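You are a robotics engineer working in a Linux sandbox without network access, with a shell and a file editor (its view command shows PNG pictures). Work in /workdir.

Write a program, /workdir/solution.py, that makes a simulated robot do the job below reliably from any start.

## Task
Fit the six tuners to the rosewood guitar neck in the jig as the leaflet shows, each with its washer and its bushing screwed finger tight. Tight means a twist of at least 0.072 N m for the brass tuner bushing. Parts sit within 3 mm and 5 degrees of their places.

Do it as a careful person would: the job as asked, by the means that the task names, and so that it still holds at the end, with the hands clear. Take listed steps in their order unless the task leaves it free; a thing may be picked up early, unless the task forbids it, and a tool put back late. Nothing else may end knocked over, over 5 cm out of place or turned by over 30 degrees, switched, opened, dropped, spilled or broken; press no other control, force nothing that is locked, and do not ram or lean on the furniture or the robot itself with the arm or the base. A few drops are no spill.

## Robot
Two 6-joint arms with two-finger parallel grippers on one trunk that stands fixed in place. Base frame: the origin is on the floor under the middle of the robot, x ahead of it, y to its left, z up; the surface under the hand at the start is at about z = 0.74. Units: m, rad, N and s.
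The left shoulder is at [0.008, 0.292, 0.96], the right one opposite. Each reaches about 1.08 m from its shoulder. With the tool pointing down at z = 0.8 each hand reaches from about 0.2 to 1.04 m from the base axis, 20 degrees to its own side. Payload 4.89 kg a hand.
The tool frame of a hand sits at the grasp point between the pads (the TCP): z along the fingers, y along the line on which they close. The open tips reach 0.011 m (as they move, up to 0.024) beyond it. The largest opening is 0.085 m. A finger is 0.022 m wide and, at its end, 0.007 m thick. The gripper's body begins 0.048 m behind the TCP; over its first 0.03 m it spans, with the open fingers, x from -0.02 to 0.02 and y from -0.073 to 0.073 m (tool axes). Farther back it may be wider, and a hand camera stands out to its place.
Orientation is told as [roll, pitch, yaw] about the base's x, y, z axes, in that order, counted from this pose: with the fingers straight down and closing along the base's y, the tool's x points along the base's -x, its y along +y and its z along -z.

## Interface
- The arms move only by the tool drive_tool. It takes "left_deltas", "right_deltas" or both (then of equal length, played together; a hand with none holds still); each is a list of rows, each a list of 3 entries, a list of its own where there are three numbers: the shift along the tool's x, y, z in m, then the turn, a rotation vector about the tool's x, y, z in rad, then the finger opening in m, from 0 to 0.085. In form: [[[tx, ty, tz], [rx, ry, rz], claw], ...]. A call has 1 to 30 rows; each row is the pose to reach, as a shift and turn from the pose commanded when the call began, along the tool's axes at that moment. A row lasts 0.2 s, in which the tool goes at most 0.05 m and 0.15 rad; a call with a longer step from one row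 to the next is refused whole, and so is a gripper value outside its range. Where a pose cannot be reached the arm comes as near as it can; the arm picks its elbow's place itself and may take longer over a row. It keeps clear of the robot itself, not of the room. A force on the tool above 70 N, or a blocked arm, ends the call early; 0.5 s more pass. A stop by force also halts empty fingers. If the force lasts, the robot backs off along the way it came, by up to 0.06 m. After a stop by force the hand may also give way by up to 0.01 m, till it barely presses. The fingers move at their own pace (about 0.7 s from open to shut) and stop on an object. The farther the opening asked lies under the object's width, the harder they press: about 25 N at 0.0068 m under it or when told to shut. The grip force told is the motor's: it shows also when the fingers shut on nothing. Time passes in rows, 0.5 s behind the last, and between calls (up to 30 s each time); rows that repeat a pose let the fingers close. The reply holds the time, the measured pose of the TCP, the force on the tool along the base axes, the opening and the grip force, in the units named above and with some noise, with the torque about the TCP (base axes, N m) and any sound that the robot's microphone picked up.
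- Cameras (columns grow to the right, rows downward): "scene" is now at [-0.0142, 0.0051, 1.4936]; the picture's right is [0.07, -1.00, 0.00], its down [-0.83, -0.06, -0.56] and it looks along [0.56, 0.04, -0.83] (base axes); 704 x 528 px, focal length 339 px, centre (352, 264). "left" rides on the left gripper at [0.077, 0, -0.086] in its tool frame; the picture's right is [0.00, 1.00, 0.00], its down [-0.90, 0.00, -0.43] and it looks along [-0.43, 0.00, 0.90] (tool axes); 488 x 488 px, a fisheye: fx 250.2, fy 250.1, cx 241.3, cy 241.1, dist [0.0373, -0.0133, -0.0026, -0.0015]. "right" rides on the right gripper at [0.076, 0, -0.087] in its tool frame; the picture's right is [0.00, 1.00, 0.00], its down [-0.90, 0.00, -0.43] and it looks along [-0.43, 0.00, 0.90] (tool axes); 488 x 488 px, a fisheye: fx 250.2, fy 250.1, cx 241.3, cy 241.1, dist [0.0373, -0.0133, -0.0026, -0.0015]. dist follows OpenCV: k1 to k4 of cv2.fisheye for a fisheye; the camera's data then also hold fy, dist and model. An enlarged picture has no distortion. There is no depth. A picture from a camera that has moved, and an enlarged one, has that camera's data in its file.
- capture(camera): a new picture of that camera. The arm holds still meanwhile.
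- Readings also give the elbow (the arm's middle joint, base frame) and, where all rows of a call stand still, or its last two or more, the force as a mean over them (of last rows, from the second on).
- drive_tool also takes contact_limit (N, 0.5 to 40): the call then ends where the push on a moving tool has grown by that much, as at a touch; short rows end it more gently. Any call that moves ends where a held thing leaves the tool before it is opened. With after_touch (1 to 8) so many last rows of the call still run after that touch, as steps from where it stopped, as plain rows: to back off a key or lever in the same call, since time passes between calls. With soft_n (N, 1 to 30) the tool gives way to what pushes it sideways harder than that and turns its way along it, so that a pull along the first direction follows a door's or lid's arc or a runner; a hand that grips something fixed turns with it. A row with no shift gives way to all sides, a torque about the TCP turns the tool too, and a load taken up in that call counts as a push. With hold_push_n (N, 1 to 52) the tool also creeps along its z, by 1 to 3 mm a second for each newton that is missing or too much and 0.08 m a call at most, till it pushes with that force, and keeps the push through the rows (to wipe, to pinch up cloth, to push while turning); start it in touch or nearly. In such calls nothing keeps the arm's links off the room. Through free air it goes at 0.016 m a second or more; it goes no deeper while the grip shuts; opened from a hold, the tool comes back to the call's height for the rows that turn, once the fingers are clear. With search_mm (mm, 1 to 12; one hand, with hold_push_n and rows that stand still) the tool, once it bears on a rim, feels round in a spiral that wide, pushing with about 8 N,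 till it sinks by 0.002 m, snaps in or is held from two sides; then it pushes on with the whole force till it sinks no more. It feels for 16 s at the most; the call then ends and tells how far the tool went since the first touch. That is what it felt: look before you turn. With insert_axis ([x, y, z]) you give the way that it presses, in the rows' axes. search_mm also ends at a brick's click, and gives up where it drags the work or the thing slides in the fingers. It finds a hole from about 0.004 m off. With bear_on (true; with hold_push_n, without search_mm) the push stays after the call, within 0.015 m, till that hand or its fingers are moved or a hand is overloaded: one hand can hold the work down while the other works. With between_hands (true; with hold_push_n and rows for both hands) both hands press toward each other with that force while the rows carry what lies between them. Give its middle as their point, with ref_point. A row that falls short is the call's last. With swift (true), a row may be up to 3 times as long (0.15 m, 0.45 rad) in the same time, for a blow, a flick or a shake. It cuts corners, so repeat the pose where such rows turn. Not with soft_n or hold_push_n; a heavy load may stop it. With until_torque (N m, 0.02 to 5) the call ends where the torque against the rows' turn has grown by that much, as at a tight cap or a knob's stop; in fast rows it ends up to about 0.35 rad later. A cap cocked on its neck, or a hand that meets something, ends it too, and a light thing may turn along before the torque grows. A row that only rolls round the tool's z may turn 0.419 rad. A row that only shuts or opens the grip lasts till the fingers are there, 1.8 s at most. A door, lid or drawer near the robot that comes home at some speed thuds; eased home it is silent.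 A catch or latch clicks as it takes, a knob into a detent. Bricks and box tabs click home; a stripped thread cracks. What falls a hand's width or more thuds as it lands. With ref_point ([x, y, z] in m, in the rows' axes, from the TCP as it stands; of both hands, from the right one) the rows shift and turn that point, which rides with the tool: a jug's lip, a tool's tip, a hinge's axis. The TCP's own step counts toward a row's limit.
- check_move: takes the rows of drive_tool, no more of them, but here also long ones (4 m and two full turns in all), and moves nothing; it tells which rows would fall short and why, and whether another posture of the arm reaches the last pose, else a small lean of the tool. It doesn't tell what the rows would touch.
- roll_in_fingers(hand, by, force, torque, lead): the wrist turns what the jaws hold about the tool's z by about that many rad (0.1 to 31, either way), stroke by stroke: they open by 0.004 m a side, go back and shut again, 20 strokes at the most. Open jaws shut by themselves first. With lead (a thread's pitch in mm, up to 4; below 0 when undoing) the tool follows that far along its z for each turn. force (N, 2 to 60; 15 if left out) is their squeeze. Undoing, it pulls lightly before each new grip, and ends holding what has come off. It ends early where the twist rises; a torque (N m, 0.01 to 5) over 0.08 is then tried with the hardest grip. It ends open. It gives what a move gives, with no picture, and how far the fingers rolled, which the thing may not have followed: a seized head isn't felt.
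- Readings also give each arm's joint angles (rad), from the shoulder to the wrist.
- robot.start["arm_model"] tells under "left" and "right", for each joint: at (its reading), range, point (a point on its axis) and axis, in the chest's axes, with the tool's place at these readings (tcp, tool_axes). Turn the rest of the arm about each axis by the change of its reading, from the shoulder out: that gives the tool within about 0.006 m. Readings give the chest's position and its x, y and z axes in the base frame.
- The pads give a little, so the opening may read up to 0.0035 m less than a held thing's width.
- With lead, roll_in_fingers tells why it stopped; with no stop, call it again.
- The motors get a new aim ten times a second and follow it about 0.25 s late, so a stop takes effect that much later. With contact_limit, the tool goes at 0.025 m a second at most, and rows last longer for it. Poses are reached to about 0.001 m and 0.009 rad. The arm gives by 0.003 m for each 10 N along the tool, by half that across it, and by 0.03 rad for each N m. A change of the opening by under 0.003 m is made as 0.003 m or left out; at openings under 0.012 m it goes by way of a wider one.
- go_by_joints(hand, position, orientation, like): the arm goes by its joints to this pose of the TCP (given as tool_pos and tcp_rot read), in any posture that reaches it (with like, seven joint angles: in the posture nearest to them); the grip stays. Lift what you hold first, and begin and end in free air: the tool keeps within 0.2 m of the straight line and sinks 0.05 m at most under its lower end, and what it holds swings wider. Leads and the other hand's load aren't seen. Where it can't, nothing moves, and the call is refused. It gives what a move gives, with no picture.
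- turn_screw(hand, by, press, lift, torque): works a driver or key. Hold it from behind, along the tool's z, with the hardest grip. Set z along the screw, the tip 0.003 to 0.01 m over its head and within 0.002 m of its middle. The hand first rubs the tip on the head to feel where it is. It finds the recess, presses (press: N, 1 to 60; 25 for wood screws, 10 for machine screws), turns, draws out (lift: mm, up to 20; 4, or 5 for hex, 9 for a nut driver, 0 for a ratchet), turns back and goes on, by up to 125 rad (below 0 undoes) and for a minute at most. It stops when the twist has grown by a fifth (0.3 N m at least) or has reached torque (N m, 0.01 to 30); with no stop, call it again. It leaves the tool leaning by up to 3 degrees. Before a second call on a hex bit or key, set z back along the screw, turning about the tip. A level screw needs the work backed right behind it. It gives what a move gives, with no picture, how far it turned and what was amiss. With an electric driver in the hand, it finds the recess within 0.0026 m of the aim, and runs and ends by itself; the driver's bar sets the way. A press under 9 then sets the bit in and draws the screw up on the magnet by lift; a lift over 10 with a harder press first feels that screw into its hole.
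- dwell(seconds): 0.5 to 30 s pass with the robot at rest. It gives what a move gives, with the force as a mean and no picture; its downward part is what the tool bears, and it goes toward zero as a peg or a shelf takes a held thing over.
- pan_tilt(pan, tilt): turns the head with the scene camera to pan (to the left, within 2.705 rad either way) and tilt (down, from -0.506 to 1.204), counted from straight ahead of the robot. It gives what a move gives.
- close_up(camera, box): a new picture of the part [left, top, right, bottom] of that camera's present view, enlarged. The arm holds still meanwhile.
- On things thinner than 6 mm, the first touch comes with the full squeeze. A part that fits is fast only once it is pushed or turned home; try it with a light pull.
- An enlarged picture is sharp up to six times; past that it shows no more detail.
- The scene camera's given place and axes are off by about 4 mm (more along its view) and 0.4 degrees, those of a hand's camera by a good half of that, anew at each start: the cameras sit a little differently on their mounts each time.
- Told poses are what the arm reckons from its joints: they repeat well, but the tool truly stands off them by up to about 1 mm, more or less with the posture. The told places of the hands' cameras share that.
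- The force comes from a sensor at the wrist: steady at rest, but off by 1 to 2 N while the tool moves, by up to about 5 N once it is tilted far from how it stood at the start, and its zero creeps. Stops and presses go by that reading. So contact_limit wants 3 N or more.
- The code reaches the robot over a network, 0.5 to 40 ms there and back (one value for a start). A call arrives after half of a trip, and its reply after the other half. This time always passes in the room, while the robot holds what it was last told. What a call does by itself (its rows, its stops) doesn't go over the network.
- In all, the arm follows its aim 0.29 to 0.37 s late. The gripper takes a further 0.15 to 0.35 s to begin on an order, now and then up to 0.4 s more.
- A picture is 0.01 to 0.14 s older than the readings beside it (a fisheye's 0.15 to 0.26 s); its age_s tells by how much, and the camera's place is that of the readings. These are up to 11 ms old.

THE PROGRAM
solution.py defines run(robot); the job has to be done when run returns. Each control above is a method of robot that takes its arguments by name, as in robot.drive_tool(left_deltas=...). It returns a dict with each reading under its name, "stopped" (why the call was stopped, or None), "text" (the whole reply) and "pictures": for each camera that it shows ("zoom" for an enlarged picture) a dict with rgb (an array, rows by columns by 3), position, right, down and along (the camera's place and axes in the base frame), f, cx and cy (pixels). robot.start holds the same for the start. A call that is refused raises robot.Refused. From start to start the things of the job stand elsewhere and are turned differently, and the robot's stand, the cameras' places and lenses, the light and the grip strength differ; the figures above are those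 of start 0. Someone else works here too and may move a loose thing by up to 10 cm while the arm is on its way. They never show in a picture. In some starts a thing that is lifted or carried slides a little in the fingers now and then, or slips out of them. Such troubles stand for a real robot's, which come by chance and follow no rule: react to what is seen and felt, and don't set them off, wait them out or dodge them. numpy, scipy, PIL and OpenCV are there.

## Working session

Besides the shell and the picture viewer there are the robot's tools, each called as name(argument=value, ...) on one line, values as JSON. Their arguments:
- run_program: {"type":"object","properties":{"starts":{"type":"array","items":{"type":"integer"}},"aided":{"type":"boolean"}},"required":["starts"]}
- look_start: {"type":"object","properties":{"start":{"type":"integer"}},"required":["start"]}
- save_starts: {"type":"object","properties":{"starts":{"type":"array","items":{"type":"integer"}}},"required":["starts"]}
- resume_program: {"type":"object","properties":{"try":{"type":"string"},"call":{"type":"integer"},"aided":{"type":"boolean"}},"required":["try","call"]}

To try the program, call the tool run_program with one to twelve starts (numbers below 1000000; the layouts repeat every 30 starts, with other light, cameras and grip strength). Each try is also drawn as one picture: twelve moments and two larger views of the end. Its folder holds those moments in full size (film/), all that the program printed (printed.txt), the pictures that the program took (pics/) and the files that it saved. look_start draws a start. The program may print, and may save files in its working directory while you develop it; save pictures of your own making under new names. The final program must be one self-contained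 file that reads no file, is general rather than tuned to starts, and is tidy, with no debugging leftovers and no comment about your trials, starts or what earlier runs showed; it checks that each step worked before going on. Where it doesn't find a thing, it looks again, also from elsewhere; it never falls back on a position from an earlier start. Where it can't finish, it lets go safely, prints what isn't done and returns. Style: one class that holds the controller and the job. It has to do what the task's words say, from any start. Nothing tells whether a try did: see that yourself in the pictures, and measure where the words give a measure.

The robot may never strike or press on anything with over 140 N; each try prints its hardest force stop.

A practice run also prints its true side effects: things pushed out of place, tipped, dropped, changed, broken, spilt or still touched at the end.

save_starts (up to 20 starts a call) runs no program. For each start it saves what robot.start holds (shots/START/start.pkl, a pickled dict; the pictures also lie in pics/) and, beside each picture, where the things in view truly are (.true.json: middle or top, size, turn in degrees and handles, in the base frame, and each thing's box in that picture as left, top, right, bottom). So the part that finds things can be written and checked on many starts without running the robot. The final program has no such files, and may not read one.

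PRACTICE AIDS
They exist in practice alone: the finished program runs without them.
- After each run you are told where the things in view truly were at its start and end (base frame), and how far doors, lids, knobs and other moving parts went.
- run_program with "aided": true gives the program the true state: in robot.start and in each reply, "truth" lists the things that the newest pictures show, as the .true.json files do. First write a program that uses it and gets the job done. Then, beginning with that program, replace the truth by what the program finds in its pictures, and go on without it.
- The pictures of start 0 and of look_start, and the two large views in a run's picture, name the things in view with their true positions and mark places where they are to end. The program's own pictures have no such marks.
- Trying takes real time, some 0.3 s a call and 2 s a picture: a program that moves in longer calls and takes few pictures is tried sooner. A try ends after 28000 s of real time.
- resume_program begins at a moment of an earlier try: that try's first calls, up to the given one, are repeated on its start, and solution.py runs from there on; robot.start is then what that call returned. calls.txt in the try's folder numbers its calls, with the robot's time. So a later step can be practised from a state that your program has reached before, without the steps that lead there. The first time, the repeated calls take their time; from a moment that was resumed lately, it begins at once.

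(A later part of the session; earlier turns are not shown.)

```bash
cd /workdir; cat > summ.py <<'E'
import json,pickle,numpy as np
for s in range(30):
    t=json.load(open(f'shots/{s}/pics/000_scene.true.json'))['things']
    st=pickle.load(open(f'shots/{s}/start.pkl','rb'))
    n=t[0]
    c=np.array(n['centre'])
    print('==',s,n['name'],n['centre'],n['yaw'],n['size'],len(t), st['head pan, tilt'])
    print('   T',[ (x['name'][0],round(x['centre'][0]-c[0],3),round(x['centre'][1]-c[1],3),x['tilt']) for x in t if x['name'].endswith('tuner')])
    print('   B',[ (round(x['centre'][0]-c[0],3),round(x['centre'][1]-c[1],3),x['centre'][2],x['tilt']) for x in t if 'bush' in x['name']])
    o=[x['name'] for x in t if not any(k in x['name'] for k in('tuner','neck'))]
    if o: print(o)
E
python3 summ.py
cat > solution.py <<'E'
import numpy as np
from PIL import Image
def run(robot):
    print(robot.start.get('truth'))
    r=robot.pan_tilt(pan=0.0,tilt=0.9)
    print(r['text'])
    r=robot.drive_tool(left_deltas=[[[0,0.03*i,0],[0,0,0],0.085] for i in range(1,11)])
    print(r['text'], r['pictures'].keys())
    r=robot.capture(camera='scene')
    print(r['text'])
    for b in ([290,90,450,250],[290,110,370,190],[370,110,450,190],[290,170,370,250],[370,170,450,250],[240,210,360,330],[160,270,280,360],[400,230,540,360],[290,290,410,360]):
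        r=robot.close_up(camera='scene',box=b)
        print(r['text'],{k:v['rgb'].shape for k,v in r['pictures'].items()})
E
```

```text
== 0 rosewood guitar neck [0.614, -0.071, 0.783] -90.0 [0.618, 0.079, 0.028] 16 [0.072, 0.974]
   T [('b', np.float64(-0.015), np.float64(0.41), 0), ('b', np.float64(-0.214), np.float64(0.442), 0), ('b', np.float64(-0.206), np.float64(0.323), 0), ('t', np.float64(-0.268), np.float64(0.31), 0), ('t', np.float64(-0.268), np.float64(0.416), 0), ('t', np.float64(-0.267), np.float64(0.467), 0)]
   B [(np.float64(-0.22), np.float64(0.251), 0.755, 90), (np.float64(-0.193), np.float64(-0.009), 0.755, 90), (np.float64(-0.242), np.float64(0.139), 0.755, 90)]
== 1 rosewood guitar neck [0.514, -0.071, 0.783] -90.0 [0.618, 0.079, 0.028] 16 [0.007, 1.082]
   T [('b', np.float64(-0.096), np.float64(0.397), 0), ('b', np.float64(-0.157), np.float64(0.35), 0), ('b', np.float64(-0.233), np.float64(0.334), 0), ('t', np.float64(-0.281), np.float64(0.464), 0), ('t', np.float64(-0.262), np.float64(0.414), 0), ('t', np.float64(-0.021), np.float64(0.446), 0)]
   B [(np.float64(-0.263), np.float64(0.194), 0.755, 90), (np.float64(-0.24), np.float64(0.231), 0.755, 90), (np.float64(-0.256), np.float64(0.155), 0.755, 90)]
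== 2 rosewood guitar neck [0.814, -0.021, 0.783] -90.0 [0.618, 0.079, 0.028] 16 [0.04, 0.843]
   T [('b', np.float64(-0.281), np.float64(0.31), 0), ('b', np.float64(-0.269), np.float64(0.455), 0), ('b', np.float64(-0.205), np.float64(0.34), 0), ('t', np.float64(-0.14), np.float64(0.464), 0), ('t', np.float64(0.016), np.float64(0.351), 0), ('t', np.float64(0.014), np.float64(0.45), 0)]
   B [(np.float64(-0.203), np.float64(0.287), 0.755, 90), (np.float64(-0.292), np.float64(0.158), 0.755, 90), (np.float64(-0.284), np.float64(0.069), 0.755, 90)]
== 3 rosewood guitar neck [0.564, -0.021, 0.783] -90.0 [0.618, 0.079, 0.028] 16 [0.098, 1.019]
   T [('b', np.float64(-0.212), np.float64(0.435), 0), ('b', np.float64(0.011), np.float64(0.349), 0), ('b', np.float64(-0.279), np.float64(0.394), 0), ('t', np.float64(-0.067), np.float64(0.41), 0), ('t', np.float64(-0.221), np.float64(0.33), 0), ('t', np.float64(-0.152), np.float64(0.362), 0)]
   B [(np.float64(-0.283), np.float64(-0.071), 0.755, 90), (np.float64(-0.272), np.float64(0.217), 0.755, 90), (np.float64(-0.267), np.float64(0.094), 0.755, 90)]
== 4 rosewood guitar neck [0.514, -0.071, 0.783] -90.0 [0.618, 0.079, 0.028] 16 [0.052, 1.073]
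   T [('b', np.float64(0.011), np.float64(0.365), 0), ('b', np.float64(-0.127), np.float64(0.465), 0), ('b', np.float64(-0.225), np.float64(0.324), 0), ('t', np.float64(-0.079), np.float64(0.457), 0), ('t', np.float64(-0.093), np.float64(0.381), 0), ('t', np.float64(-0.277), np.float64(0.444), 0)]
   B [(np.float64(-0.308), np.float64(-0.114), 0.747, 180), (np.float64(-0.279), np.float64(0.055), 0.755, 90), (np.float64(-0.26), np.float64(0.096), 0.755, 90)]
== 5 rosewood guitar neck [0.514, -0.021, 0.783] -90.0 [0.618, 0.079, 0.028] 16 [0.126, 1.058]
   T [('b', np.float64(-0.14), np.float64(0.425), 0), ('b', np.float64(-0.234), np.float64(0.339), 0), ('b', np.float64(-0.184), np.float64(0.474), 0), ('t', np.float64(-0.123), np.float64(0.373), 0), ('t', np.float64(-0.057), np.float64(0.353), 0), ('t', np.float64(-0.005), np.float64(0.43), 0)]
   B [(np.float64(-0.282), np.float64(0.113), 0.755, 90), (np.float64(-0.252), np.float64(0.268), 0.755, 90), (np.float64(-0.224), np.float64(0.101), 0.755, 90)]
== 6 rosewood guitar neck [0.714, -0.021, 0.783] -90.0 [0.618, 0.079, 0.028] 16 [0.089, 0.885]
   T [('b', np.float64(-0.143), np.float64(0.402), 0), ('b', np.float64(-0.021), np.float64(0.364), 0), ('b', np.float64(-0.261), np.float64(0.431), 0), ('t', np.float64(-0.08), np.float64(0.458), 0), ('t', np.float64(-0.257), np.float64(0.337), 0), ('t', np.float64(-0.009), np.float64(0.466), 0)]
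   B [(np.float64(-0.255), np.float64(0.286), 0.755, 90), (np.float64(-0.285), np.float64(0.014), 0.755, 90), (np.float64(-0.287), np.float64(0.068), 0.755, 90)]
== 7 rosewood guitar neck [0.614, -0.021, 0.783] -90.0 [0.618, 0.079, 0.028] 16 [0.117, 0.972]
   T [('b', np.float64(-0.251), np.float64(0.412), 0), ('b', np.float64(-0.263), np.float64(0.325), 0), ('b', np.float64(-0.129), np.float64(0.397), 0), ('t', np.float64(-0.18), np.float64(0.368), 0), ('t', np.float64(-0.014), np.float64(0.348), 0), ('t', np.float64(-0.169), np.float64(0.46), 0)]
   B [(np.float64(-0.279), np.float64(0.189), 0.755, 90), (np.float64(-0.227), np.float64(0.247), 0.755, 90), (np.float64(-0.278), np.float64(0.071), 0.755, 90)]
== 8 rosewood guitar neck [0.514, -0.021, 0.783] -90.0 [0.618, 0.079, 0.028] 16 [0.169, 1.091]
   T [('b', np.float64(-0.101), np.float64(0.34), 0), ('b', np.float64(-0.073), np.float64(0.398), 0), ('b', np.float64(-0.271), np.float64(0.389), 0), ('t', np.float64(-0.234), np.float64(0.318), 0), ('t', np.float64(0.004), np.float64(0.373), 0), ('t', np.float64(-0.187), np.float64(0.41), 0)]
   B [(np.float64(-0.233), np.float64(0.159), 0.755, 90), (np.float64(-0.275), np.float64(-0.037), 0.755, 90), (np.float64(-0.265), np.float64(-0.067), 0.756, 0)]
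== 9 rosewood guitar neck [0.514, -0.071, 0.783] -90.0 [0.618, 0.079, 0.028] 16 [0.042, 1.091]
   T [('b', np.float64(0.011), np.float64(0.36), 0), ('b', np.float64(-0.034), np.float64(0.425), 0), ('b', np.float64(-0.168), np.float64(0.458), 0), ('t', np.float64(-0.097), np.float64(0.404), 0), ('t', np.float64(-0.263), np.float64(0.358), 0), ('t', np.float64(-0.24), np.float64(0.303), 0)]
   B [(np.float64(-0.256), np.float64(0.139), 0.755, 90), (np.float64(-0.283), np.float64(0.216), 0.755, 90), (np.float64(-0.267), np.float64(0.092), 0.755, 90)]
== 10 rosewood guitar neck [0.564, -0.071, 0.783] -90.0 [0.618, 0.079, 0.028] 16 [0.068, 1.038]
   T [('b', np.float64(-0.26), np.float64(0.319), 0), ('b', np.float64(-0.255), np.float64(0.447), 0), ('b', np.float64(0.002), np.float64(0.409), 0), ('t', np.float64(-0.075), np.float64(0.353), 0), ('t', np.float64(-0.261), np.float64(0.378), 0), ('t', np.float64(-0.174), np.float64(0.465), 0)]
   B [(np.float64(-0.195), np.float64(0.28), 0.755, 90), (np.float64(-0.249), np.float64(-0.094), 0.755, 90), (np.float64(-0.259), np.float64(0.067), 0.755, 90)]
== 11 rosewood guitar neck [0.514, -0.021, 0.783] -90.0 [0.618, 0.079, 0.028] 16 [0.211, 1.07]
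   T [('b', np.float64(-0.195), np.float64(0.457), 0), ('b', np.float64(-0.271), np.float64(0.297), 0), ('b', np.float64(-0.097), np.float64(0.469), 0), ('t', np.float64(-0.004), np.float64(0.358), 0), ('t', np.float64(-0.267), np.float64(0.469), 0), ('t', np.float64(-0.102), np.float64(0.373), 0)]
   B [(np.float64(-0.213), np.float64(0.276), 0.755, 90), (np.float64(-0.277), np.float64(0.131), 0.755, 90), (np.float64(-0.246), np.float64(0.165), 0.755, 90)]
== 12 rosewood guitar neck [0.614, -0.021, 0.783] -90.0 [0.618, 0.079, 0.028] 16 [-0.019, 0.956]
   T [('b', np.float64(-0.184), np.float64(0.35), 0), ('b', np.float64(0.01), np.float64(0.435), 0), ('b', np.float64(-0.15), np.float64(0.417), 0), ('t', np.float64(-0.208), np.float64(0.415), 0), ('t', np.float64(-0.248), np.float64(0.332), 0), ('t', np.float64(-0.257), np.float64(0.406), 0)]
   B [(np.float64(-0.202), np.float64(0.3), 0.755, 90), (np.float64(-0.249), np.float64(0.023), 0.755, 90), (np.float64(-0.226), np.float64(0.142), 0.755, 90)]
== 13 rosewood guitar neck [0.564, -0.021, 0.783] -90.0 [0.618, 0.079, 0.028] 16 [0.122, 1.035]
   T [('b', np.float64(-0.263), np.float64(0.387), 0), ('b', np.float64(0.003), np.float64(0.348), 0), ('b', np.float64(-0.254), np.float64(0.458), 0), ('t', np.float64(-0.01), np.float64(0.469), 0), ('t', np.float64(-0.169), np.float64(0.407), 0), ('t', np.float64(-0.263), np.float64(0.325), 0)]
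   B [(np.float64(-0.302), np.float64(-0.053), 0.746, 78), (np.float64(-0.283), np.float64(0.001), 0.755, 90), (np.float64(-0.261), np.float64(0.123), 0.755, 90)]
== 14 rosewood guitar neck [0.514, -0.021, 0.783] -90.0 [0.618, 0.079, 0.028] 16 [0.136, 1.063]
   T [('b', np.float64(-0.016), np.float64(0.369), 0), ('b', np.float64(-0.204), np.float64(0.353), 0), ('b', np.float64(-0.267), np.float64(0.308), 0), ('t', np.float64(-0.131), np.float64(0.467), 0), ('t', np.float64(-0.147), np.float64(0.359), 0), ('t', np.float64(0.008), np.float64(0.454), 0)]
   B [(np.float64(-0.253), np.float64(0.103), 0.755, 90), (np.float64(-0.279), np.float64(0.051), 0.755, 90), (np.float64(-0.242), np.float64(0.162), 0.755, 90)]
== 15 rosewood guitar neck [0.564, -0.071, 0.783] -90.0 [0.618, 0.079, 0.028] 16 [0.058, 1.031]
   T [('b', np.float64(-0.226), np.float64(0.464), 0), ('b', np.float64(-0.164), np.float64(0.466), 0), ('b', np.float64(-0.252), np.float64(0.418), 0), ('t', np.float64(-0.083), np.float64(0.358), 0), ('t', np.float64(-0.162), np.float64(0.346), 0), ('t', np.float64(0.009), np.float64(0.374), 0)]
   B [(np.float64(-0.29), np.float64(0.093), 0.755, 90), (np.float64(-0.255), np.float64(0.097), 0.755, 90), (np.float64(-0.29), np.float64(-0.045), 0.755, 90)]
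== 16 rosewood guitar neck [0.514, -0.021, 0.783] -90.0 [0.618, 0.079, 0.028] 16 [0.117, 1.075]
   T [('b', np.float64(-0.164), np.float64(0.466), 0), ('b', np.float64(-0.175), np.float64(0.365), 0), ('b', np.float64(-0.252), np.float64(0.435), 0), ('t', np.float64(-0.01), np.float64(0.459), 0), ('t', np.float64(-0.038), np.float64(0.357), 0), ('t', np.float64(-0.263), np.float64(0.361), 0)]
   B [(np.float64(-0.288), np.float64(0.176), 0.755, 90), (np.float64(-0.248), np.float64(-0.057), 0.755, 90), (np.float64(-0.266), np.float64(0.062), 0.755, 90)]
== 17 rosewood guitar neck [0.614, -0.021, 0.783] -90.0 [0.618, 0.079, 0.028] 16 [0.155, 0.988]
   T [('b', np.float64(-0.241), np.float64(0.375), 0), ('b', np.float64(-0.277), np.float64(0.321), 0), ('b', np.float64(-0.147), np.float64(0.365), 0), ('t', np.float64(-0.079), np.float64(0.457), 0), ('t', np.float64(-0.144), np.float64(0.461), 0), ('t', np.float64(-0.02), np.float64(0.394), 0)]
   B [(np.float64(-0.257), np.float64(0.216), 0.755, 90), (np.float64(-0.221), np.float64(0.119), 0.755, 90), (np.float64(-0.303), np.float64(0.167), 0.746, 90)]
== 18 rosewood guitar neck [0.514, -0.021, 0.783] -90.0 [0.618, 0.079, 0.028] 16 [0.213, 1.054]
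   T [('b', np.float64(-0.24), np.float64(0.312), 0), ('b', np.float64(-0.263), np.float64(0.465), 0), ('b', np.float64(-0.013), np.float64(0.42), 0), ('t', np.float64(-0.085), np.float64(0.405), 0), ('t', np.float64(-0.256), np.float64(0.381), 0), ('t', np.float64(-0.131), np.float64(0.373), 0)]
   B [(np.float64(-0.249), np.float64(0.164), 0.755, 90), (np.float64(-0.255), np.float64(0.239), 0.755, 90), (np.float64(-0.3), np.float64(0.15), 0.747, 180)]
== 19 rosewood guitar neck [0.514, -0.121, 0.783] -90.0 [0.618, 0.079, 0.028] 16 [-0.056, 1.061]
   T [('b', np.float64(-0.242), np.float64(0.471), 0), ('b', np.float64(-0.221), np.float64(0.404), 0), ('b', np.float64(-0.127), np.float64(0.347), 0), ('t', np.float64(-0.068), np.float64(0.399), 0), ('t', np.float64(-0.139), np.float64(0.413), 0), ('t', np.float64(0.031), np.float64(0.338), 0)]
   B [(np.float64(-0.252), np.float64(-0.093), 0.755, 90), (np.float64(-0.256), np.float64(0.058), 0.755, 90), (np.float64(-0.293), np.float64(0.057), 0.755, 90)]
== 20 rosewood guitar neck [0.514, -0.021, 0.783] -90.0 [0.618, 0.079, 0.028] 16 [0.154, 1.079]
   T [('b', np.float64(0.001), np.float64(0.403), 0), ('b', np.float64(-0.236), np.float64(0.428), 0), ('b', np.float64(-0.26), np.float64(0.366), 0), ('t', np.float64(-0.135), np.float64(0.396), 0), ('t', np.float64(-0.148), np.float64(0.467), 0), ('t', np.float64(-0.201), np.float64(0.36), 0)]
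   B [(np.float64(-0.299), np.float64(-0.025), 0.745, 77), (np.float64(-0.308), np.float64(-0.088), 0.746, 90), (np.float64(-0.241), np.float64(-0.266), 0.755, 90)]
== 21 rosewood guitar neck [0.914, -0.021, 0.783] -90.0 [0.618, 0.079, 0.028] 16 [0.18, 0.691]
   T [('b', np.float64(-0.014), np.float64(0.386), 0), ('b', np.float64(-0.156), np.float64(0.392), 0), ('b', np.float64(-0.201), np.float64(0.325), 0), ('t', np.float64(-0.214), np.float64(0.456), 0), ('t', np.float64(-0.071), np.float64(0.383), 0), ('t', np.float64(-0.073), np.float64(0.331), 0)]
   B [(np.float64(-0.284), np.float64(-0.091), 0.755, 90), (np.float64(-0.232), np.float64(0.156), 0.755, 90), (np.float64(-0.306), np.float64(0.161), 0.746, 78)]
== 22 rosewood guitar neck [0.514, -0.071, 0.783] -90.0 [0.618, 0.079, 0.028] 16 [0.091, 1.058]
   T [('b', np.float64(-0.098), np.float64(0.363), 0), ('b', np.float64(-0.265), np.float64(0.41), 0), ('b', np.float64(-0.035), np.float64(0.374), 0), ('t', np.float64(0.025), np.float64(0.361), 0), ('t', np.float64(-0.256), np.float64(0.464), 0), ('t', np.float64(-0.119), np.float64(0.432), 0)]
   B [(np.float64(-0.257), np.float64(0.065), 0.755, 90), (np.float64(-0.236), np.float64(0.155), 0.755, 90), (np.float64(-0.279), np.float64(-0.093), 0.755, 90)]
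== 23 rosewood guitar neck [0.614, -0.021, 0.783] -90.0 [0.618, 0.079, 0.028] 16 [0.063, 0.965]
   T [('b', np.float64(-0.249), np.float64(0.33), 0), ('b', np.float64(-0.016), np.float64(0.351), 0), ('b', np.float64(-0.103), np.float64(0.455), 0), ('t', np.float64(-0.276), np.float64(0.4), 0), ('t', np.float64(-0.028), np.float64(0.443), 0), ('t', np.float64(-0.143), np.float64(0.357), 0)]
   B [(np.float64(-0.227), np.float64(0.227), 0.755, 90), (np.float64(-0.243), np.float64(0.117), 0.755, 90), (np.float64(-0.265), np.float64(-0.067), 0.756, 0)]
== 24 rosewood guitar neck [0.514, -0.071, 0.783] -90.0 [0.618, 0.079, 0.028] 16 [0.155, 1.059]
   T [('b', np.float64(0.007), np.float64(0.445), 0), ('b', np.float64(-0.143), np.float64(0.366), 0), ('b', np.float64(-0.267), np.float64(0.43), 0), ('t', np.float64(-0.045), np.float64(0.468), 0), ('t', np.float64(-0.077), np.float64(0.392), 0), ('t', np.float64(-0.272), np.float64(0.378), 0)]
   B [(np.float64(-0.281), np.float64(-0.017), 0.755, 90), (np.float64(-0.249), np.float64(0.109), 0.755, 90), (np.float64(-0.265), np.float64(-0.067), 0.756, 0)]
== 25 rosewood guitar neck [0.564, -0.021, 0.783] -90.0 [0.618, 0.079, 0.028] 16 [0.112, 1.025]
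   T [('b', np.float64(-0.013), np.float64(0.34), 0), ('b', np.float64(-0.22), np.float64(0.417), 0), ('b', np.float64(-0.168), np.float64(0.367), 0), ('t', np.float64(-0.095), np.float64(0.359), 0), ('t', np.float64(-0.267), np.float64(0.361), 0), ('t', np.float64(-0.013), np.float64(0.463), 0)]
   B [(np.float64(-0.262), np.float64(0.046), 0.755, 90), (np.float64(-0.31), np.float64(0.114), 0.746, 90), (np.float64(-0.254), np.float64(0.078), 0.755, 90)]
== 26 rosewood guitar neck [0.514, -0.071, 0.783] -90.0 [0.618, 0.079, 0.028] 16 [0.007, 1.068]
   T [('b', np.float64(-0.058), np.float64(0.367), 0), ('b', np.float64(-0.277), np.float64(0.353), 0), ('b', np.float64(-0.21), np.float64(0.365), 0), ('t', np.float64(-0.137), np.float64(0.344), 0), ('t', np.float64(-0.243), np.float64(0.425), 0), ('t', np.float64(-0.11), np.float64(0.405), 0)]
   B [(np.float64(-0.265), np.float64(0.184), 0.755, 90), (np.float64(-0.259), np.float64(0.121), 0.755, 90), (np.float64(-0.265), np.float64(-0.011), 0.755, 90)]
== 27 rosewood guitar neck [0.714, -0.021, 0.783] -90.0 [0.618, 0.079, 0.028] 16 [0.159, 0.909]
   T [('b', np.float64(-0.136), np.float64(0.405), 0), ('b', np.float64(-0.044), np.float64(0.469), 0), ('b', np.float64(-0.251), np.float64(0.44), 0), ('t', np.float64(-0.28), np.float64(0.381), 0), ('t', np.float64(-0.053), np.float64(0.399), 0), ('t', np.float64(0.017), np.float64(0.412), 0)]
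   B [(np.float64(-0.225), np.float64(0.079), 0.755, 90), (np.float64(-0.253), np.float64(0.181), 0.755, 90), (np.float64(-0.287), np.float64(0.236), 0.755, 90)]
== 28 rosewood guitar neck [0.514, -0.071, 0.783] -90.0 [0.618, 0.079, 0.028] 16 [0.075, 1.059]
   T [('b', np.float64(-0.065), np.float64(0.346), 0), ('b', np.float64(-0.04), np.float64(0.455), 0), ('b', np.float64(-0.161), np.float64(0.399), 0), ('t', np.float64(-0.258), np.float64(0.343), 0), ('t', np.float64(-0.278), np.float64(0.408), 0), ('t', np.float64(0.012), np.float64(0.384), 0)]
   B [(np.float64(-0.256), np.float64(0.151), 0.755, 90), (np.float64(-0.22), np.float64(0.16), 0.755, 90), (np.float64(-0.286), np.float64(-0.036), 0.755, 90)]
== 29 rosewood guitar neck [0.614, -0.121, 0.783] -90.0 [0.618, 0.079, 0.028] 16 [-0.07, 0.967]
   T [('b', np.float64(-0.271), np.float64(0.376), 0), ('b', np.float64(-0.214), np.float64(0.463), 0), ('b', np.float64(-0.112), np.float64(0.351), 0), ('t', np.float64(-0.097), np.float64(0.465), 0), ('t', np.float64(-0.03), np.float64(0.401), 0), ('t', np.float64(0.002), np.float64(0.464), 0)]
   B [(np.float64(-0.262), np.float64(0.079), 0.755, 90), (np.float64(-0.268), np.float64(0.239), 0.755, 90), (np.float64(-0.26), np.float64(0.194), 0.755, 90)]
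```

run_program(starts=[0], aided=true)

```text
start 0: the program ran to its end; ended at 4 s after 12 calls; force stops 0; side effects: none; picture: runs/003_start0/film.png
truly, at the start (base frame, m): rosewood guitar neck middle [0.614, -0.071, 0.783], turned -90.0 degrees; bass side tuner middle [0.599, 0.339, 0.768], turned -39.0 degrees; tuner washer middle [0.394, -0.05, 0.758], turned -90.0 degrees; bass side tuner middle [0.4, 0.371, 0.768], turned -179.0 degrees; tuner washer middle [0.394, -0.094, 0.758], turned -90.0 degrees; bass side tuner middle [0.408, 0.252, 0.768], turned 21.0 degrees; tuner washer middle [0.394, -0.138, 0.758], turned -90.0 degrees; treble side tuner middle [0.346, 0.239, 0.768], turned -103.0 degrees; tuner washer middle [0.394, -0.182, 0.758], turned -90.0 degrees; treble side tuner middle [0.346, 0.345, 0.768], turned 105.0 degrees; tuner washer middle [0.394, -0.226, 0.758], turned -90.0 degrees; treble side tuner middle [0.347, 0.396, 0.768], turned -92.0 degrees; tuner washer middle [0.394, -0.27, 0.758], turned -90.0 degrees; brass tuner bushing middle [0.394, 0.18, 0.755], turned 171.0 degrees; brass tuner bushing middle [0.421, -0.08, 0.755], turned 1.0 degrees; brass tuner bushing middle [0.372, 0.068, 0.755], turned -153.0 degrees
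truly, at the end (base frame, m): rosewood guitar neck middle [0.614, -0.071, 0.783], turned -90.0 degrees; bass side tuner middle [0.599, 0.339, 0.768], turned -39.0 degrees; tuner washer middle [0.394, -0.05, 0.758], turned -90.0 degrees; bass side tuner middle [0.4, 0.371, 0.768], turned -179.0 degrees; tuner washer middle [0.394, -0.094, 0.758], turned -90.0 degrees; bass side tuner middle [0.408, 0.252, 0.768], turned 21.0 degrees; tuner washer middle [0.394, -0.138, 0.758], turned -90.0 degrees; treble side tuner middle [0.346, 0.239, 0.768], turned -103.0 degrees; tuner washer middle [0.394, -0.182, 0.758], turned -90.0 degrees; treble side tuner middle [0.346, 0.345, 0.768], turned 105.0 degrees; tuner washer middle [0.394, -0.226, 0.758], turned -90.0 degrees; treble side tuner middle [0.347, 0.396, 0.768], turned -92.0 degrees; tuner washer middle [0.394, -0.27, 0.758], turned -90.0 degrees; brass tuner bushing middle [0.394, 0.18, 0.755], turned 171.0 degrees; brass tuner bushing middle [0.421, -0.08, 0.755], turned 1.0 degrees; brass tuner bushing middle [0.372, 0.068, 0.755], turned -153.0 degrees
tilt': 90, 'foot_top_z': [0.749, 0.761]}, {'name': 'brass tuner bushing', 'centre': [0.421, -0.08, 0.755], 'size': [0.012, 0.014, 0.014], 'yaw': 1.0, 'tilt': 90, 'foot_top_z': [0.749, 0.761]}, {'name': 'brass tuner bushing', 'centre': [0.372, 0.068, 0.755], 'size': [0.012, 0.014, 0.014], 'yaw': -153.0, 'tilt': 90, 'foot_top_z': [0.749, 0.761]}]
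clock: 1.1
left_tool_pos: [0.5552, 0.074, 1.0805]
left_tcp_rot: [0.0, 0.0, 0.0]
left_wrist_force: [0.4, -0.1, -0.1]
left_moment: [0.01, 0.07, 0.0]
left_width: 0.0851
left_finger_force: 0.0
left_joint angles: [0.386, 0.239, 0.0, 1.463, 1.7, 1.571, 0.386]
left_elbow: [0.1502, 0.376, 1.3729]
right_tool_pos: [0.6402, -0.3983, 0.9953]
right_tcp_rot: [0.0, 0.0, 0.002]
right_wrist_force: [0.1, 0.0, 0.1]
right_moment: [0.0, 0.02, 0.0]
right_width: 0.0851
right_finger_force: 0.1
right_joint angles: [-0.195, 0.232, 0.0, 1.695, 1.925, 1.571, -0.197]
right_elbow: [0.157, -0.432, 1.374]
chest position: [0.0, -0.0001, 0.96]
chest axes: [[1.0, 0.0, 0.0], [0.0, 1.0, 0.0], [0.0, 0.0, 1.0]]
head pan, tilt: [-0.002, 0.901]
clock: 3.8
left_tool_pos: [0.5554, 0.374, 1.0805]
left_tcp_rot: [-0.004, 0.0, 0.0]
left_wrist_force: [0.2, -0.9, 0.0]
left_moment: [0.12, 0.02, -0.01]
left_width: 0.0851
left_finger_force: 0.1
left_joint angles: [-0.182, -0.019, 0.0, 1.751, 1.731, 1.567, -0.182]
left_elbow: [0.0531, 0.412, 1.3849]
right_tool_pos: [0.6402, -0.3983, 0.9953]
right_tcp_rot: [0.0, 0.0, 0.002]
right_wrist_force: [0.0, 0.0, 0.0]
right_moment: [0.0, 0.0, 0.0]
right_width: 0.0851
right_finger_force: 0.0
right_joint angles: [-0.195, 0.232, 0.0, 1.695, 1.925, 1.571, -0.197]
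right_elbow: [0.157, -0.432, 1.374]
left joints allow a turn about the tool's z of: [2.793, -3.142]
chest position: [0.0, 0.0, 0.96]
chest axes: [[1.0, 0.0001, 0.0], [-0.0001, 1.0, 0.0], [0.0, 0.0, 1.0]]
head pan, tilt: [-0.002, 0.901] dict_keys([])
taken
3.30 times; it has an f, cx and cy of its own {'zoom': (528, 704, 3)}
6.60 times; it has an f, cx and cy of its own {'zoom': (528, 704, 3)}
6.60 times; it has an f, cx and cy of its own {'zoom': (528, 704, 3)}
6.60 times; it has an f, cx and cy of its own {'zoom': (528, 704, 3)}
6.60 times; it has an f, cx and cy of its own {'zoom': (528, 704, 3)}
4.40 times; it has an f, cx and cy of its own {'zoom': (528, 704, 3)}
5.87 times; it has an f, cx and cy of its own {'zoom': (528, 704, 3)}
4.06 times; it has an f, cx and cy of its own {'zoom': (528, 704, 3)}
5.87 times; it has an f, cx and cy of its own {'zoom': (528, 704, 3)}
```

```bash
cd /workdir; ls -R runs/003_start0; cat runs/003_start0/calls.txt
```

```text
runs/003_start0:
calls.txt
film
film.png
pics
printed.txt
solution.py

runs/003_start0/film:
00_0s.png
01_0s.png
02_0s.png
03_4s.png
04_4s.png
05_4s.png
06_4s.png
07_4s.png
08_4s.png
09_4s.png
10_4s.png
11_4s.png

runs/003_start0/pics:
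000_left.json
000_left.png
000_right.json
000_right.png
000_scene.json
000_scene.png
003_scene.json
003_scene.png
004_zoom.json
004_zoom.png
005_zoom.json
005_zoom.png
006_zoom.json
006_zoom.png
007_zoom.json
007_zoom.png
008_zoom.json
008_zoom.png
009_zoom.json
009_zoom.png
010_zoom.json
010_zoom.png
011_zoom.json
011_zoom.png
012_zoom.json
012_zoom.png
1 1.1 s pan_tilt
2 3.8 s drive_tool
3 3.8 s capture
4 3.8 s close_up
5 3.8 s close_up
6 3.8 s close_up
7 3.9 s close_up
8 3.9 s close_up
9 3.9 s close_up
10 3.9 s close_up
11 3.9 s close_up
12 4.0 s close_up
```

View /workdir/runs/003_start0/film.png

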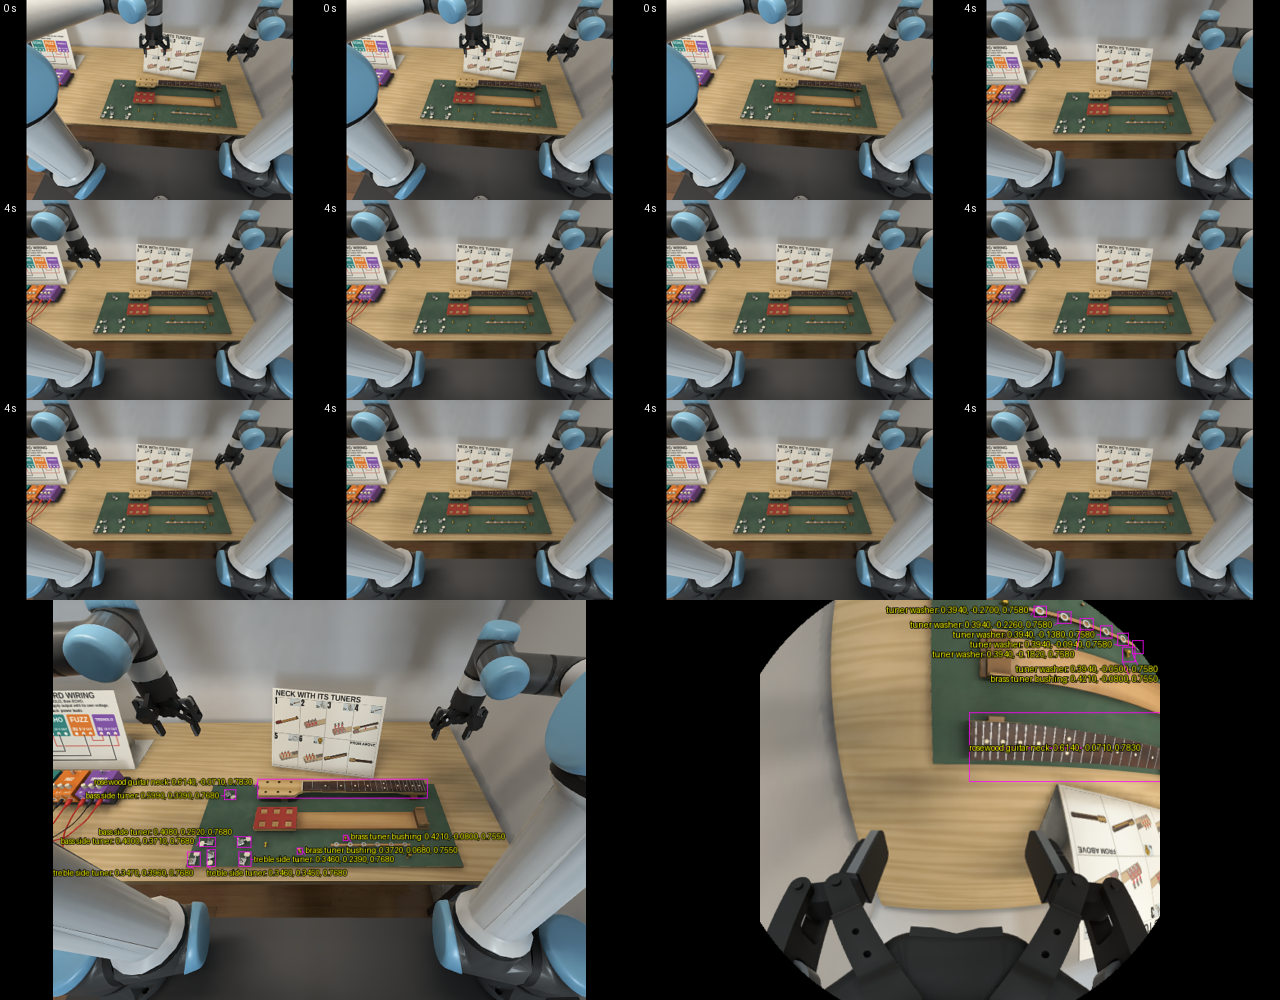

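View /workdir/runs/003_start0/pics/004_zoom.png

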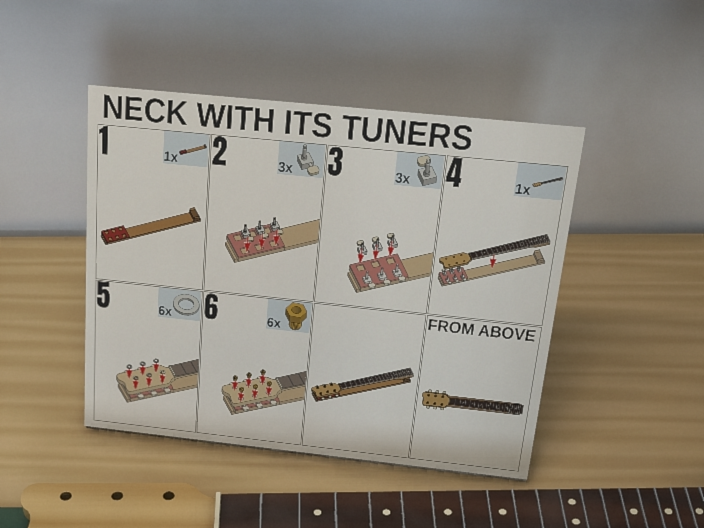

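```bash
cd /workdir; cat > mont.py <<'E'
import sys
from PIL import Image
def mont(files,out,cols=2,scale=1):
    ims=[Image.open(f).convert('RGB') for f in files]
    ims=[i.resize((int(i.width*scale),int(i.height*scale)),Image.LANCZOS) for i in ims]
    w=max(i.width for i in ims);h=max(i.height for i in ims)
    rows=(len(ims)+cols-1)//cols
    M=Image.new('RGB',(w*cols,h*rows))
    for k,i in enumerate(ims): M.paste(i,((k%cols)*w,(k//cols)*h))
    M.save(out)
if __name__=='__main__':
    mont(sys.argv[4:],sys.argv[1],int(sys.argv[2]),float(sys.argv[3]))
E
mkdir -p v; cd runs/003_start0/pics; python3 ../../../mont.py /workdir/v/a.png 2 1 005_zoom.png 006_zoom.png 007_zoom.png 008_zoom.png;  python3 ../../../mont.py /workdir/v/b.png 2 1 009_zoom.png 010_zoom.png 011_zoom.png 012_zoom.png
```

```text
(no output)
```

View /workdir/v/a.png

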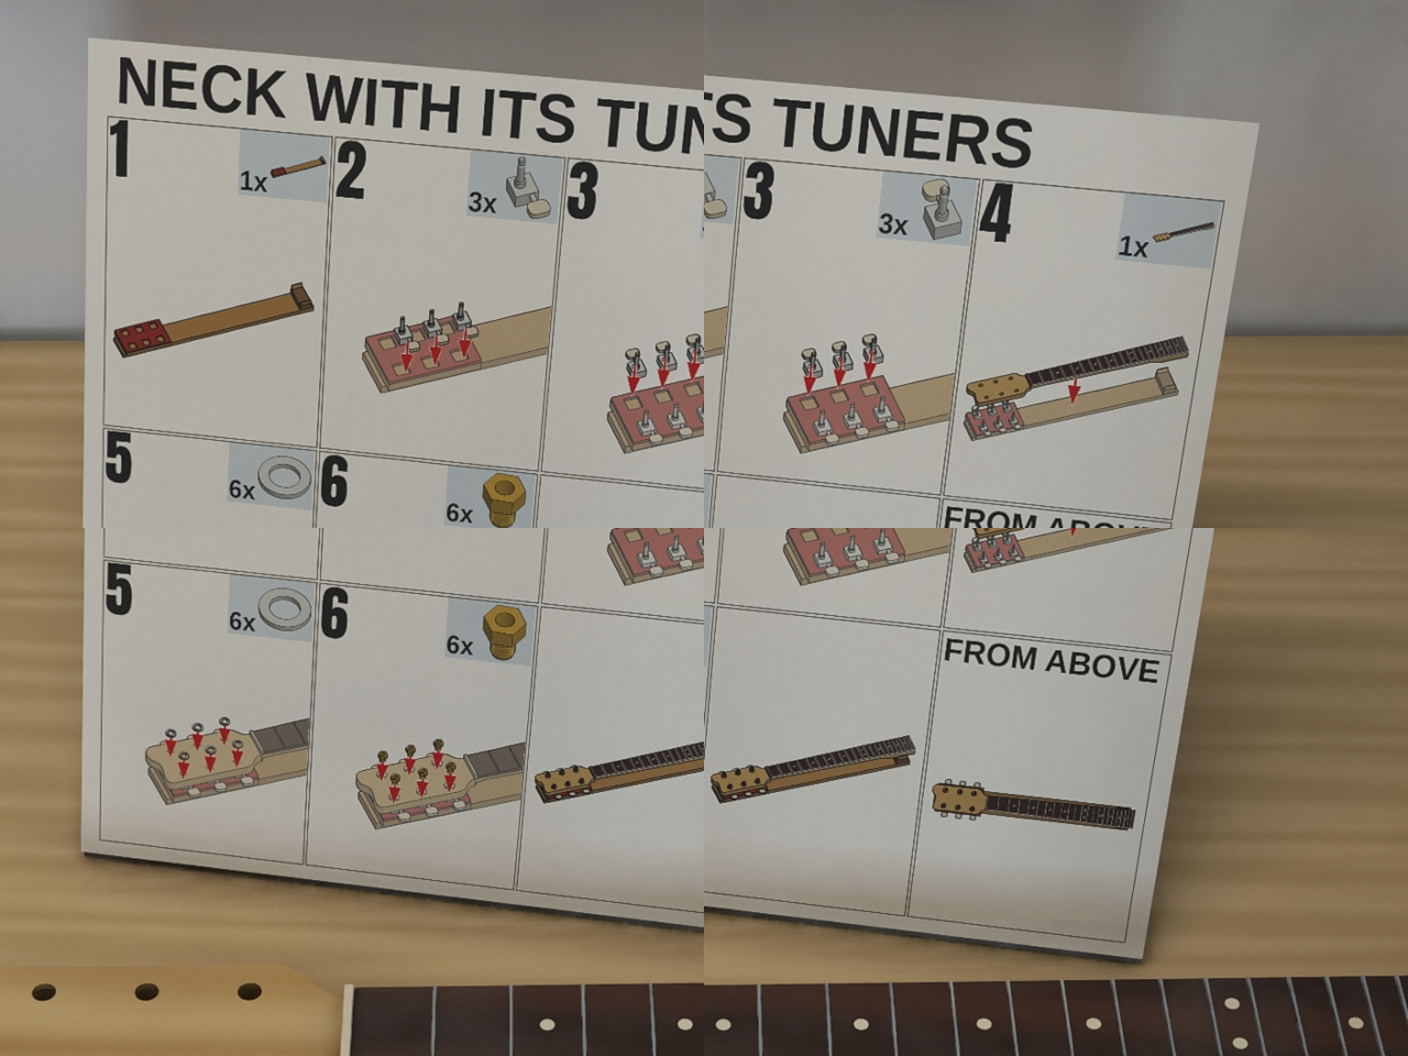

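View /workdir/v/b.png

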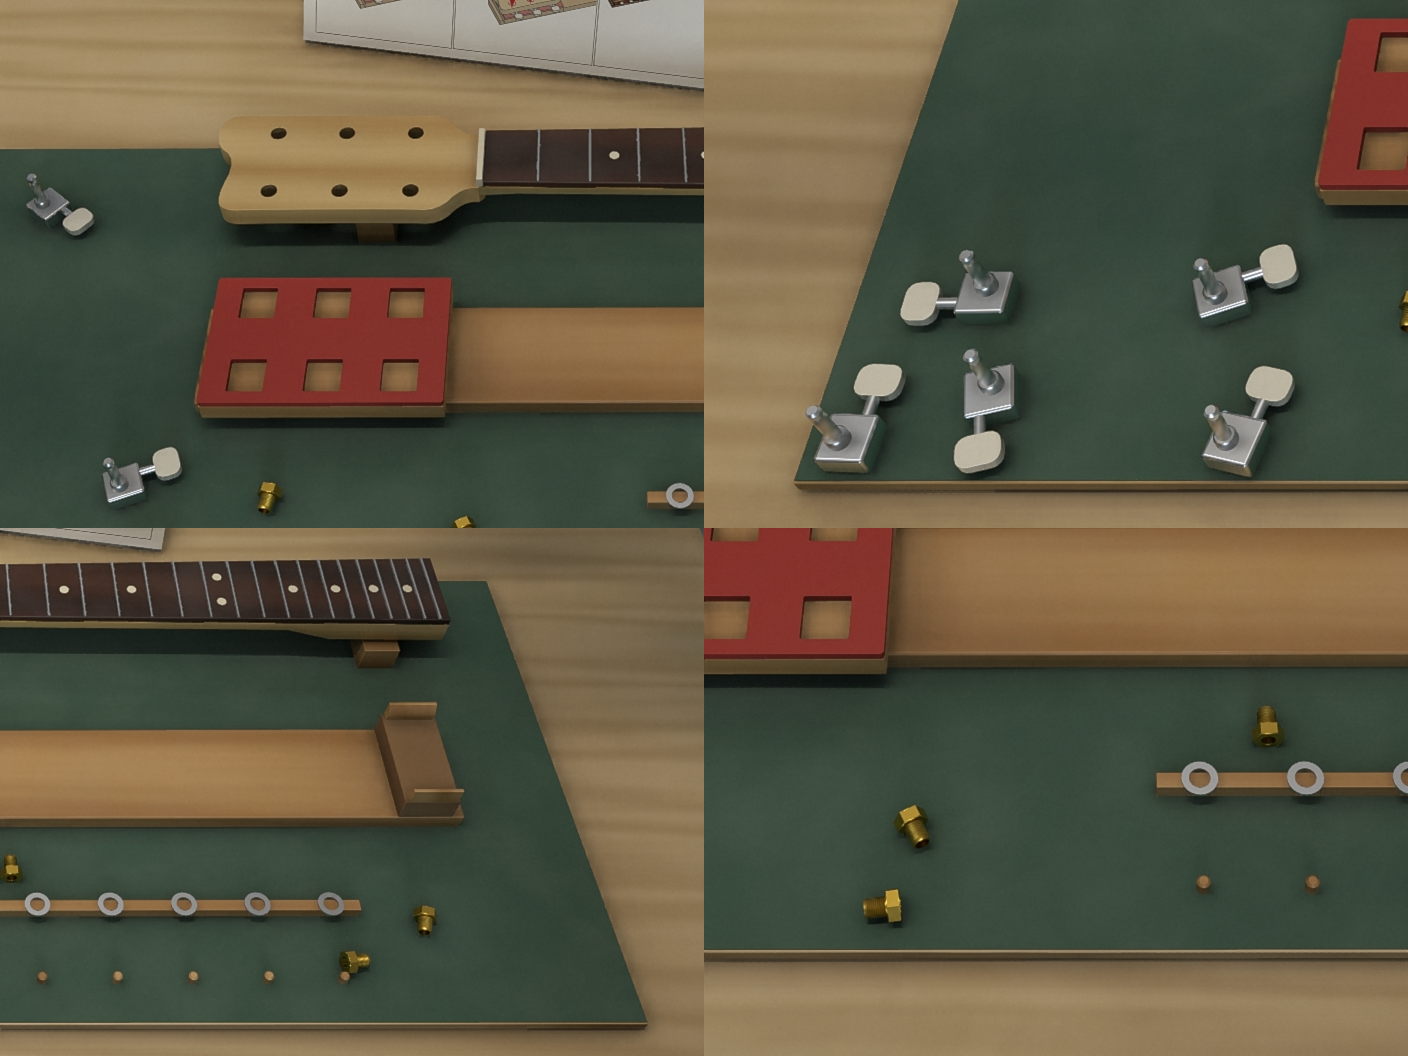

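```bash
cd /workdir; cat runs/003_start0/pics/004_zoom.json; echo; cat runs/003_start0/pics/003_scene.json; echo; cat > lib0.py <<'E'
import numpy as np, cv2
from scipy.spatial.transform import Rotation as Rot
R0=np.diag([-1.,1,-1])
def Rz(a): return Rot.from_rotvec([0,0,a]).as_matrix()
def Ry(a): return Rot.from_rotvec([0,a,0]).as_matrix()
def Rx(a): return Rot.from_rotvec([a,0,0]).as_matrix()
class Cam:
    def __init__(s,d):
        s.rgb=d.get('rgb'); s.p=np.array(d['position'],float)
        R=np.array([d['right'],d['down'],d['along']],float).T
        u,_,v=np.linalg.svd(R); s.R=u@v
        s.f=d['f']; s.fy=d.get('fy',s.f); s.cx=d['cx']; s.cy=d['cy']; s.dist=d.get('dist') if d.get('model')=='fisheye' else None
    def proj(s,P):
        q=(np.asarray(P,float)-s.p)@s.R
        if s.dist is None:
            return np.stack([s.f*q[...,0]/q[...,2]+s.cx,s.fy*q[...,1]/q[...,2]+s.cy],-1)
        r=np.hypot(q[...,0],q[...,1]); t=np.arctan2(r,q[...,2]); k=s.dist
        td=t*(1+k[0]*t**2+k[1]*t**4+k[2]*t**6+k[3]*t**8)/np.maximum(r,1e-12)
        return np.stack([s.f*q[...,0]*td+s.cx,s.fy*q[...,1]*td+s.cy],-1)
    def ray(s,uv):
        uv=np.asarray(uv,float)
        d=np.stack([(uv[...,0]-s.cx)/s.f,(uv[...,1]-s.cy)/s.fy,np.ones(uv.shape[:-1])],-1)@s.R.T
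        return d/np.linalg.norm(d,axis=-1,keepdims=True)
    def onz(s,uv,z):
        d=s.ray(uv); return s.p+d*((z-s.p[2])/d[...,2])[...,None]
class Base:
    def __init__(s,robot):
        s.robot=robot; s.r=robot.start; s.claw={'left':0.085,'right':0.085}; s.mount={}
        for h in('left','right'):
            if h in robot.start.get('pictures',{}): s.setmount(h,robot.start['pictures'][h])
    def setmount(s,h,pic):
        d={k:v for k,v in pic.items() if k!='rgb'}
        c=Cam(d); p,R=s.pose(h); s.mount[h]=(d,R.T@(c.p-p),R.T@c.R)
    def pose(s,h):
        return np.array(s.r[h+'_tool_pos']),Rot.from_euler('xyz',s.r[h+'_tcp_rot']).as_matrix()@R0
    def do(s,name,**k):
        r=getattr(s.robot,name)(**k)
        if 'left_tool_pos' in r: s.r=r
        return r
    def go(s,h,p,R=None,claw=None,step=0.04,ang=0.14,hold=0,**k):
        if claw is not None: s.claw[h]=claw
        while True:
            p0,Rc=s.pose(h)
            if R is None: R=Rc
            d=Rc.T@(np.array(p)-p0); w=Rot.from_matrix(Rc.T@R).as_rotvec()
            n=max(1,int(np.ceil(max(np.linalg.norm(d)/step,np.linalg.norm(w)/ang))))
            rows=[[list(d*i/n),list(w*i/n),s.claw[h]] for i in range(1,n+1)]
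            rows+=[rows[-1]]*hold
            r=s.do('drive_tool',**{h+'_deltas':rows[:30]},**k)
            if n<=30 or r['stopped']: return r
    def zoom(s,h,P,size):
        if h not in s.mount: s.setmount(h,s.robot.capture(camera=h)['pictures'][h])
        d,t,Rm=s.mount[h]; p,R=s.pose(h); c=Cam(d); c.p=p+R@t; c.R=R@Rm
        u,v=c.proj(P); half=max(41,0.5*size*c.f/np.linalg.norm(np.array(P)-c.p))
        r=s.robot.close_up(camera=h,box=[float(u-half),float(v-half),float(u+half),float(v+half)])
        return Cam(r['pictures']['zoom'])
    def show(s,h,tag=''):
        r=s.r; print(tag,r['clock'],r[h+'_tool_pos'],r[h+'_tcp_rot'],'F',r[h+'_wrist_force'],'M',r[h+'_moment'],'w',r[h+'_width'],r[h+'_finger_force'],'stop',r['stopped'])
E
cat > e.py <<'E'
def run(robot):
    b=Base(robot)
    h='left'
    T=np.array([0.408,0.252,0.76])
    for yaw in (0,np.pi/2,-np.pi/2):
        R=Rz(yaw)@R0
        b.go(h,np.array([T[0],T[1],0.84])-R@np.array([0.077,0,0]),R); b.show(h)
        b.go(h,np.array([T[0],T[1],0.84])-R@np.array([0.077,0,0]),R); b.show(h)
        b.zoom(h,T,0.06)
        b.go(h,np.array([T[0],T[1],0.82]),R); b.show(h)
        b.zoom(h,T,0.06)
    robot.capture(camera='left')
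    T=np.array([0.346,0.239,0.76]); R=R0
    b.go(h,np.array([T[0],T[1],0.84])-R@np.array([0.077,0,0]),R); b.show(h)
    b.zoom(h,T,0.06)
    T=np.array([0.50,0.175,0.765])
    b.go(h,np.array([T[0],T[1],0.86])-R@np.array([0.077,0,0]),R); b.show(h)
    b.zoom(h,T,0.15)
    b.go(h,np.array([T[0],T[1],0.83]),R); b.show(h)
    b.zoom(h,T,0.15)
    robot.capture(camera='left')
    T=np.array([0.614,0.175,0.79])
    b.go(h,np.array([T[0],T[1],0.86])-R@np.array([0.03,0,0]),R); b.show(h)
    b.zoom(h,T,0.16)
    T=np.array([0.394,0.18,0.755])
    b.go(h,np.array([T[0],T[1],0.80])-R@np.array([0.05,0,0]),R); b.show(h)
    b.zoom(h,T,0.03)
    b.go(h,np.array([T[0],T[1],0.80]),R); b.show(h)
    b.zoom(h,T,0.03)
    T=np.array([0.394,-0.05,0.758])
    b.go(h,np.array([T[0],T[1],0.80]),R); b.show(h)
    b.zoom(h,T,0.03)
    b.zoom(h,[0.354,-0.05,0.755],0.03)
    print(b.r['text'])
E
cat lib0.py e.py > solution.py
```

```text
{"position": [-0.0097, 0.0, 1.499], "right": [-0.0013, -1.0, 0.0001], "down": [-0.7841, 0.001, -0.6207], "along": [0.6207, -0.0009, -0.7841], "f": 1119.6, "cx": 292.6, "cy": 574.2, "age_s": 0.086}
{"position": [-0.0097, 0.0, 1.499], "right": [-0.0013, -1.0, 0.0001], "down": [-0.7841, 0.001, -0.6207], "along": [0.6207, -0.0009, -0.7841], "f": 339.3, "cx": 352.0, "cy": 264.0, "age_s": 0.099}
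```

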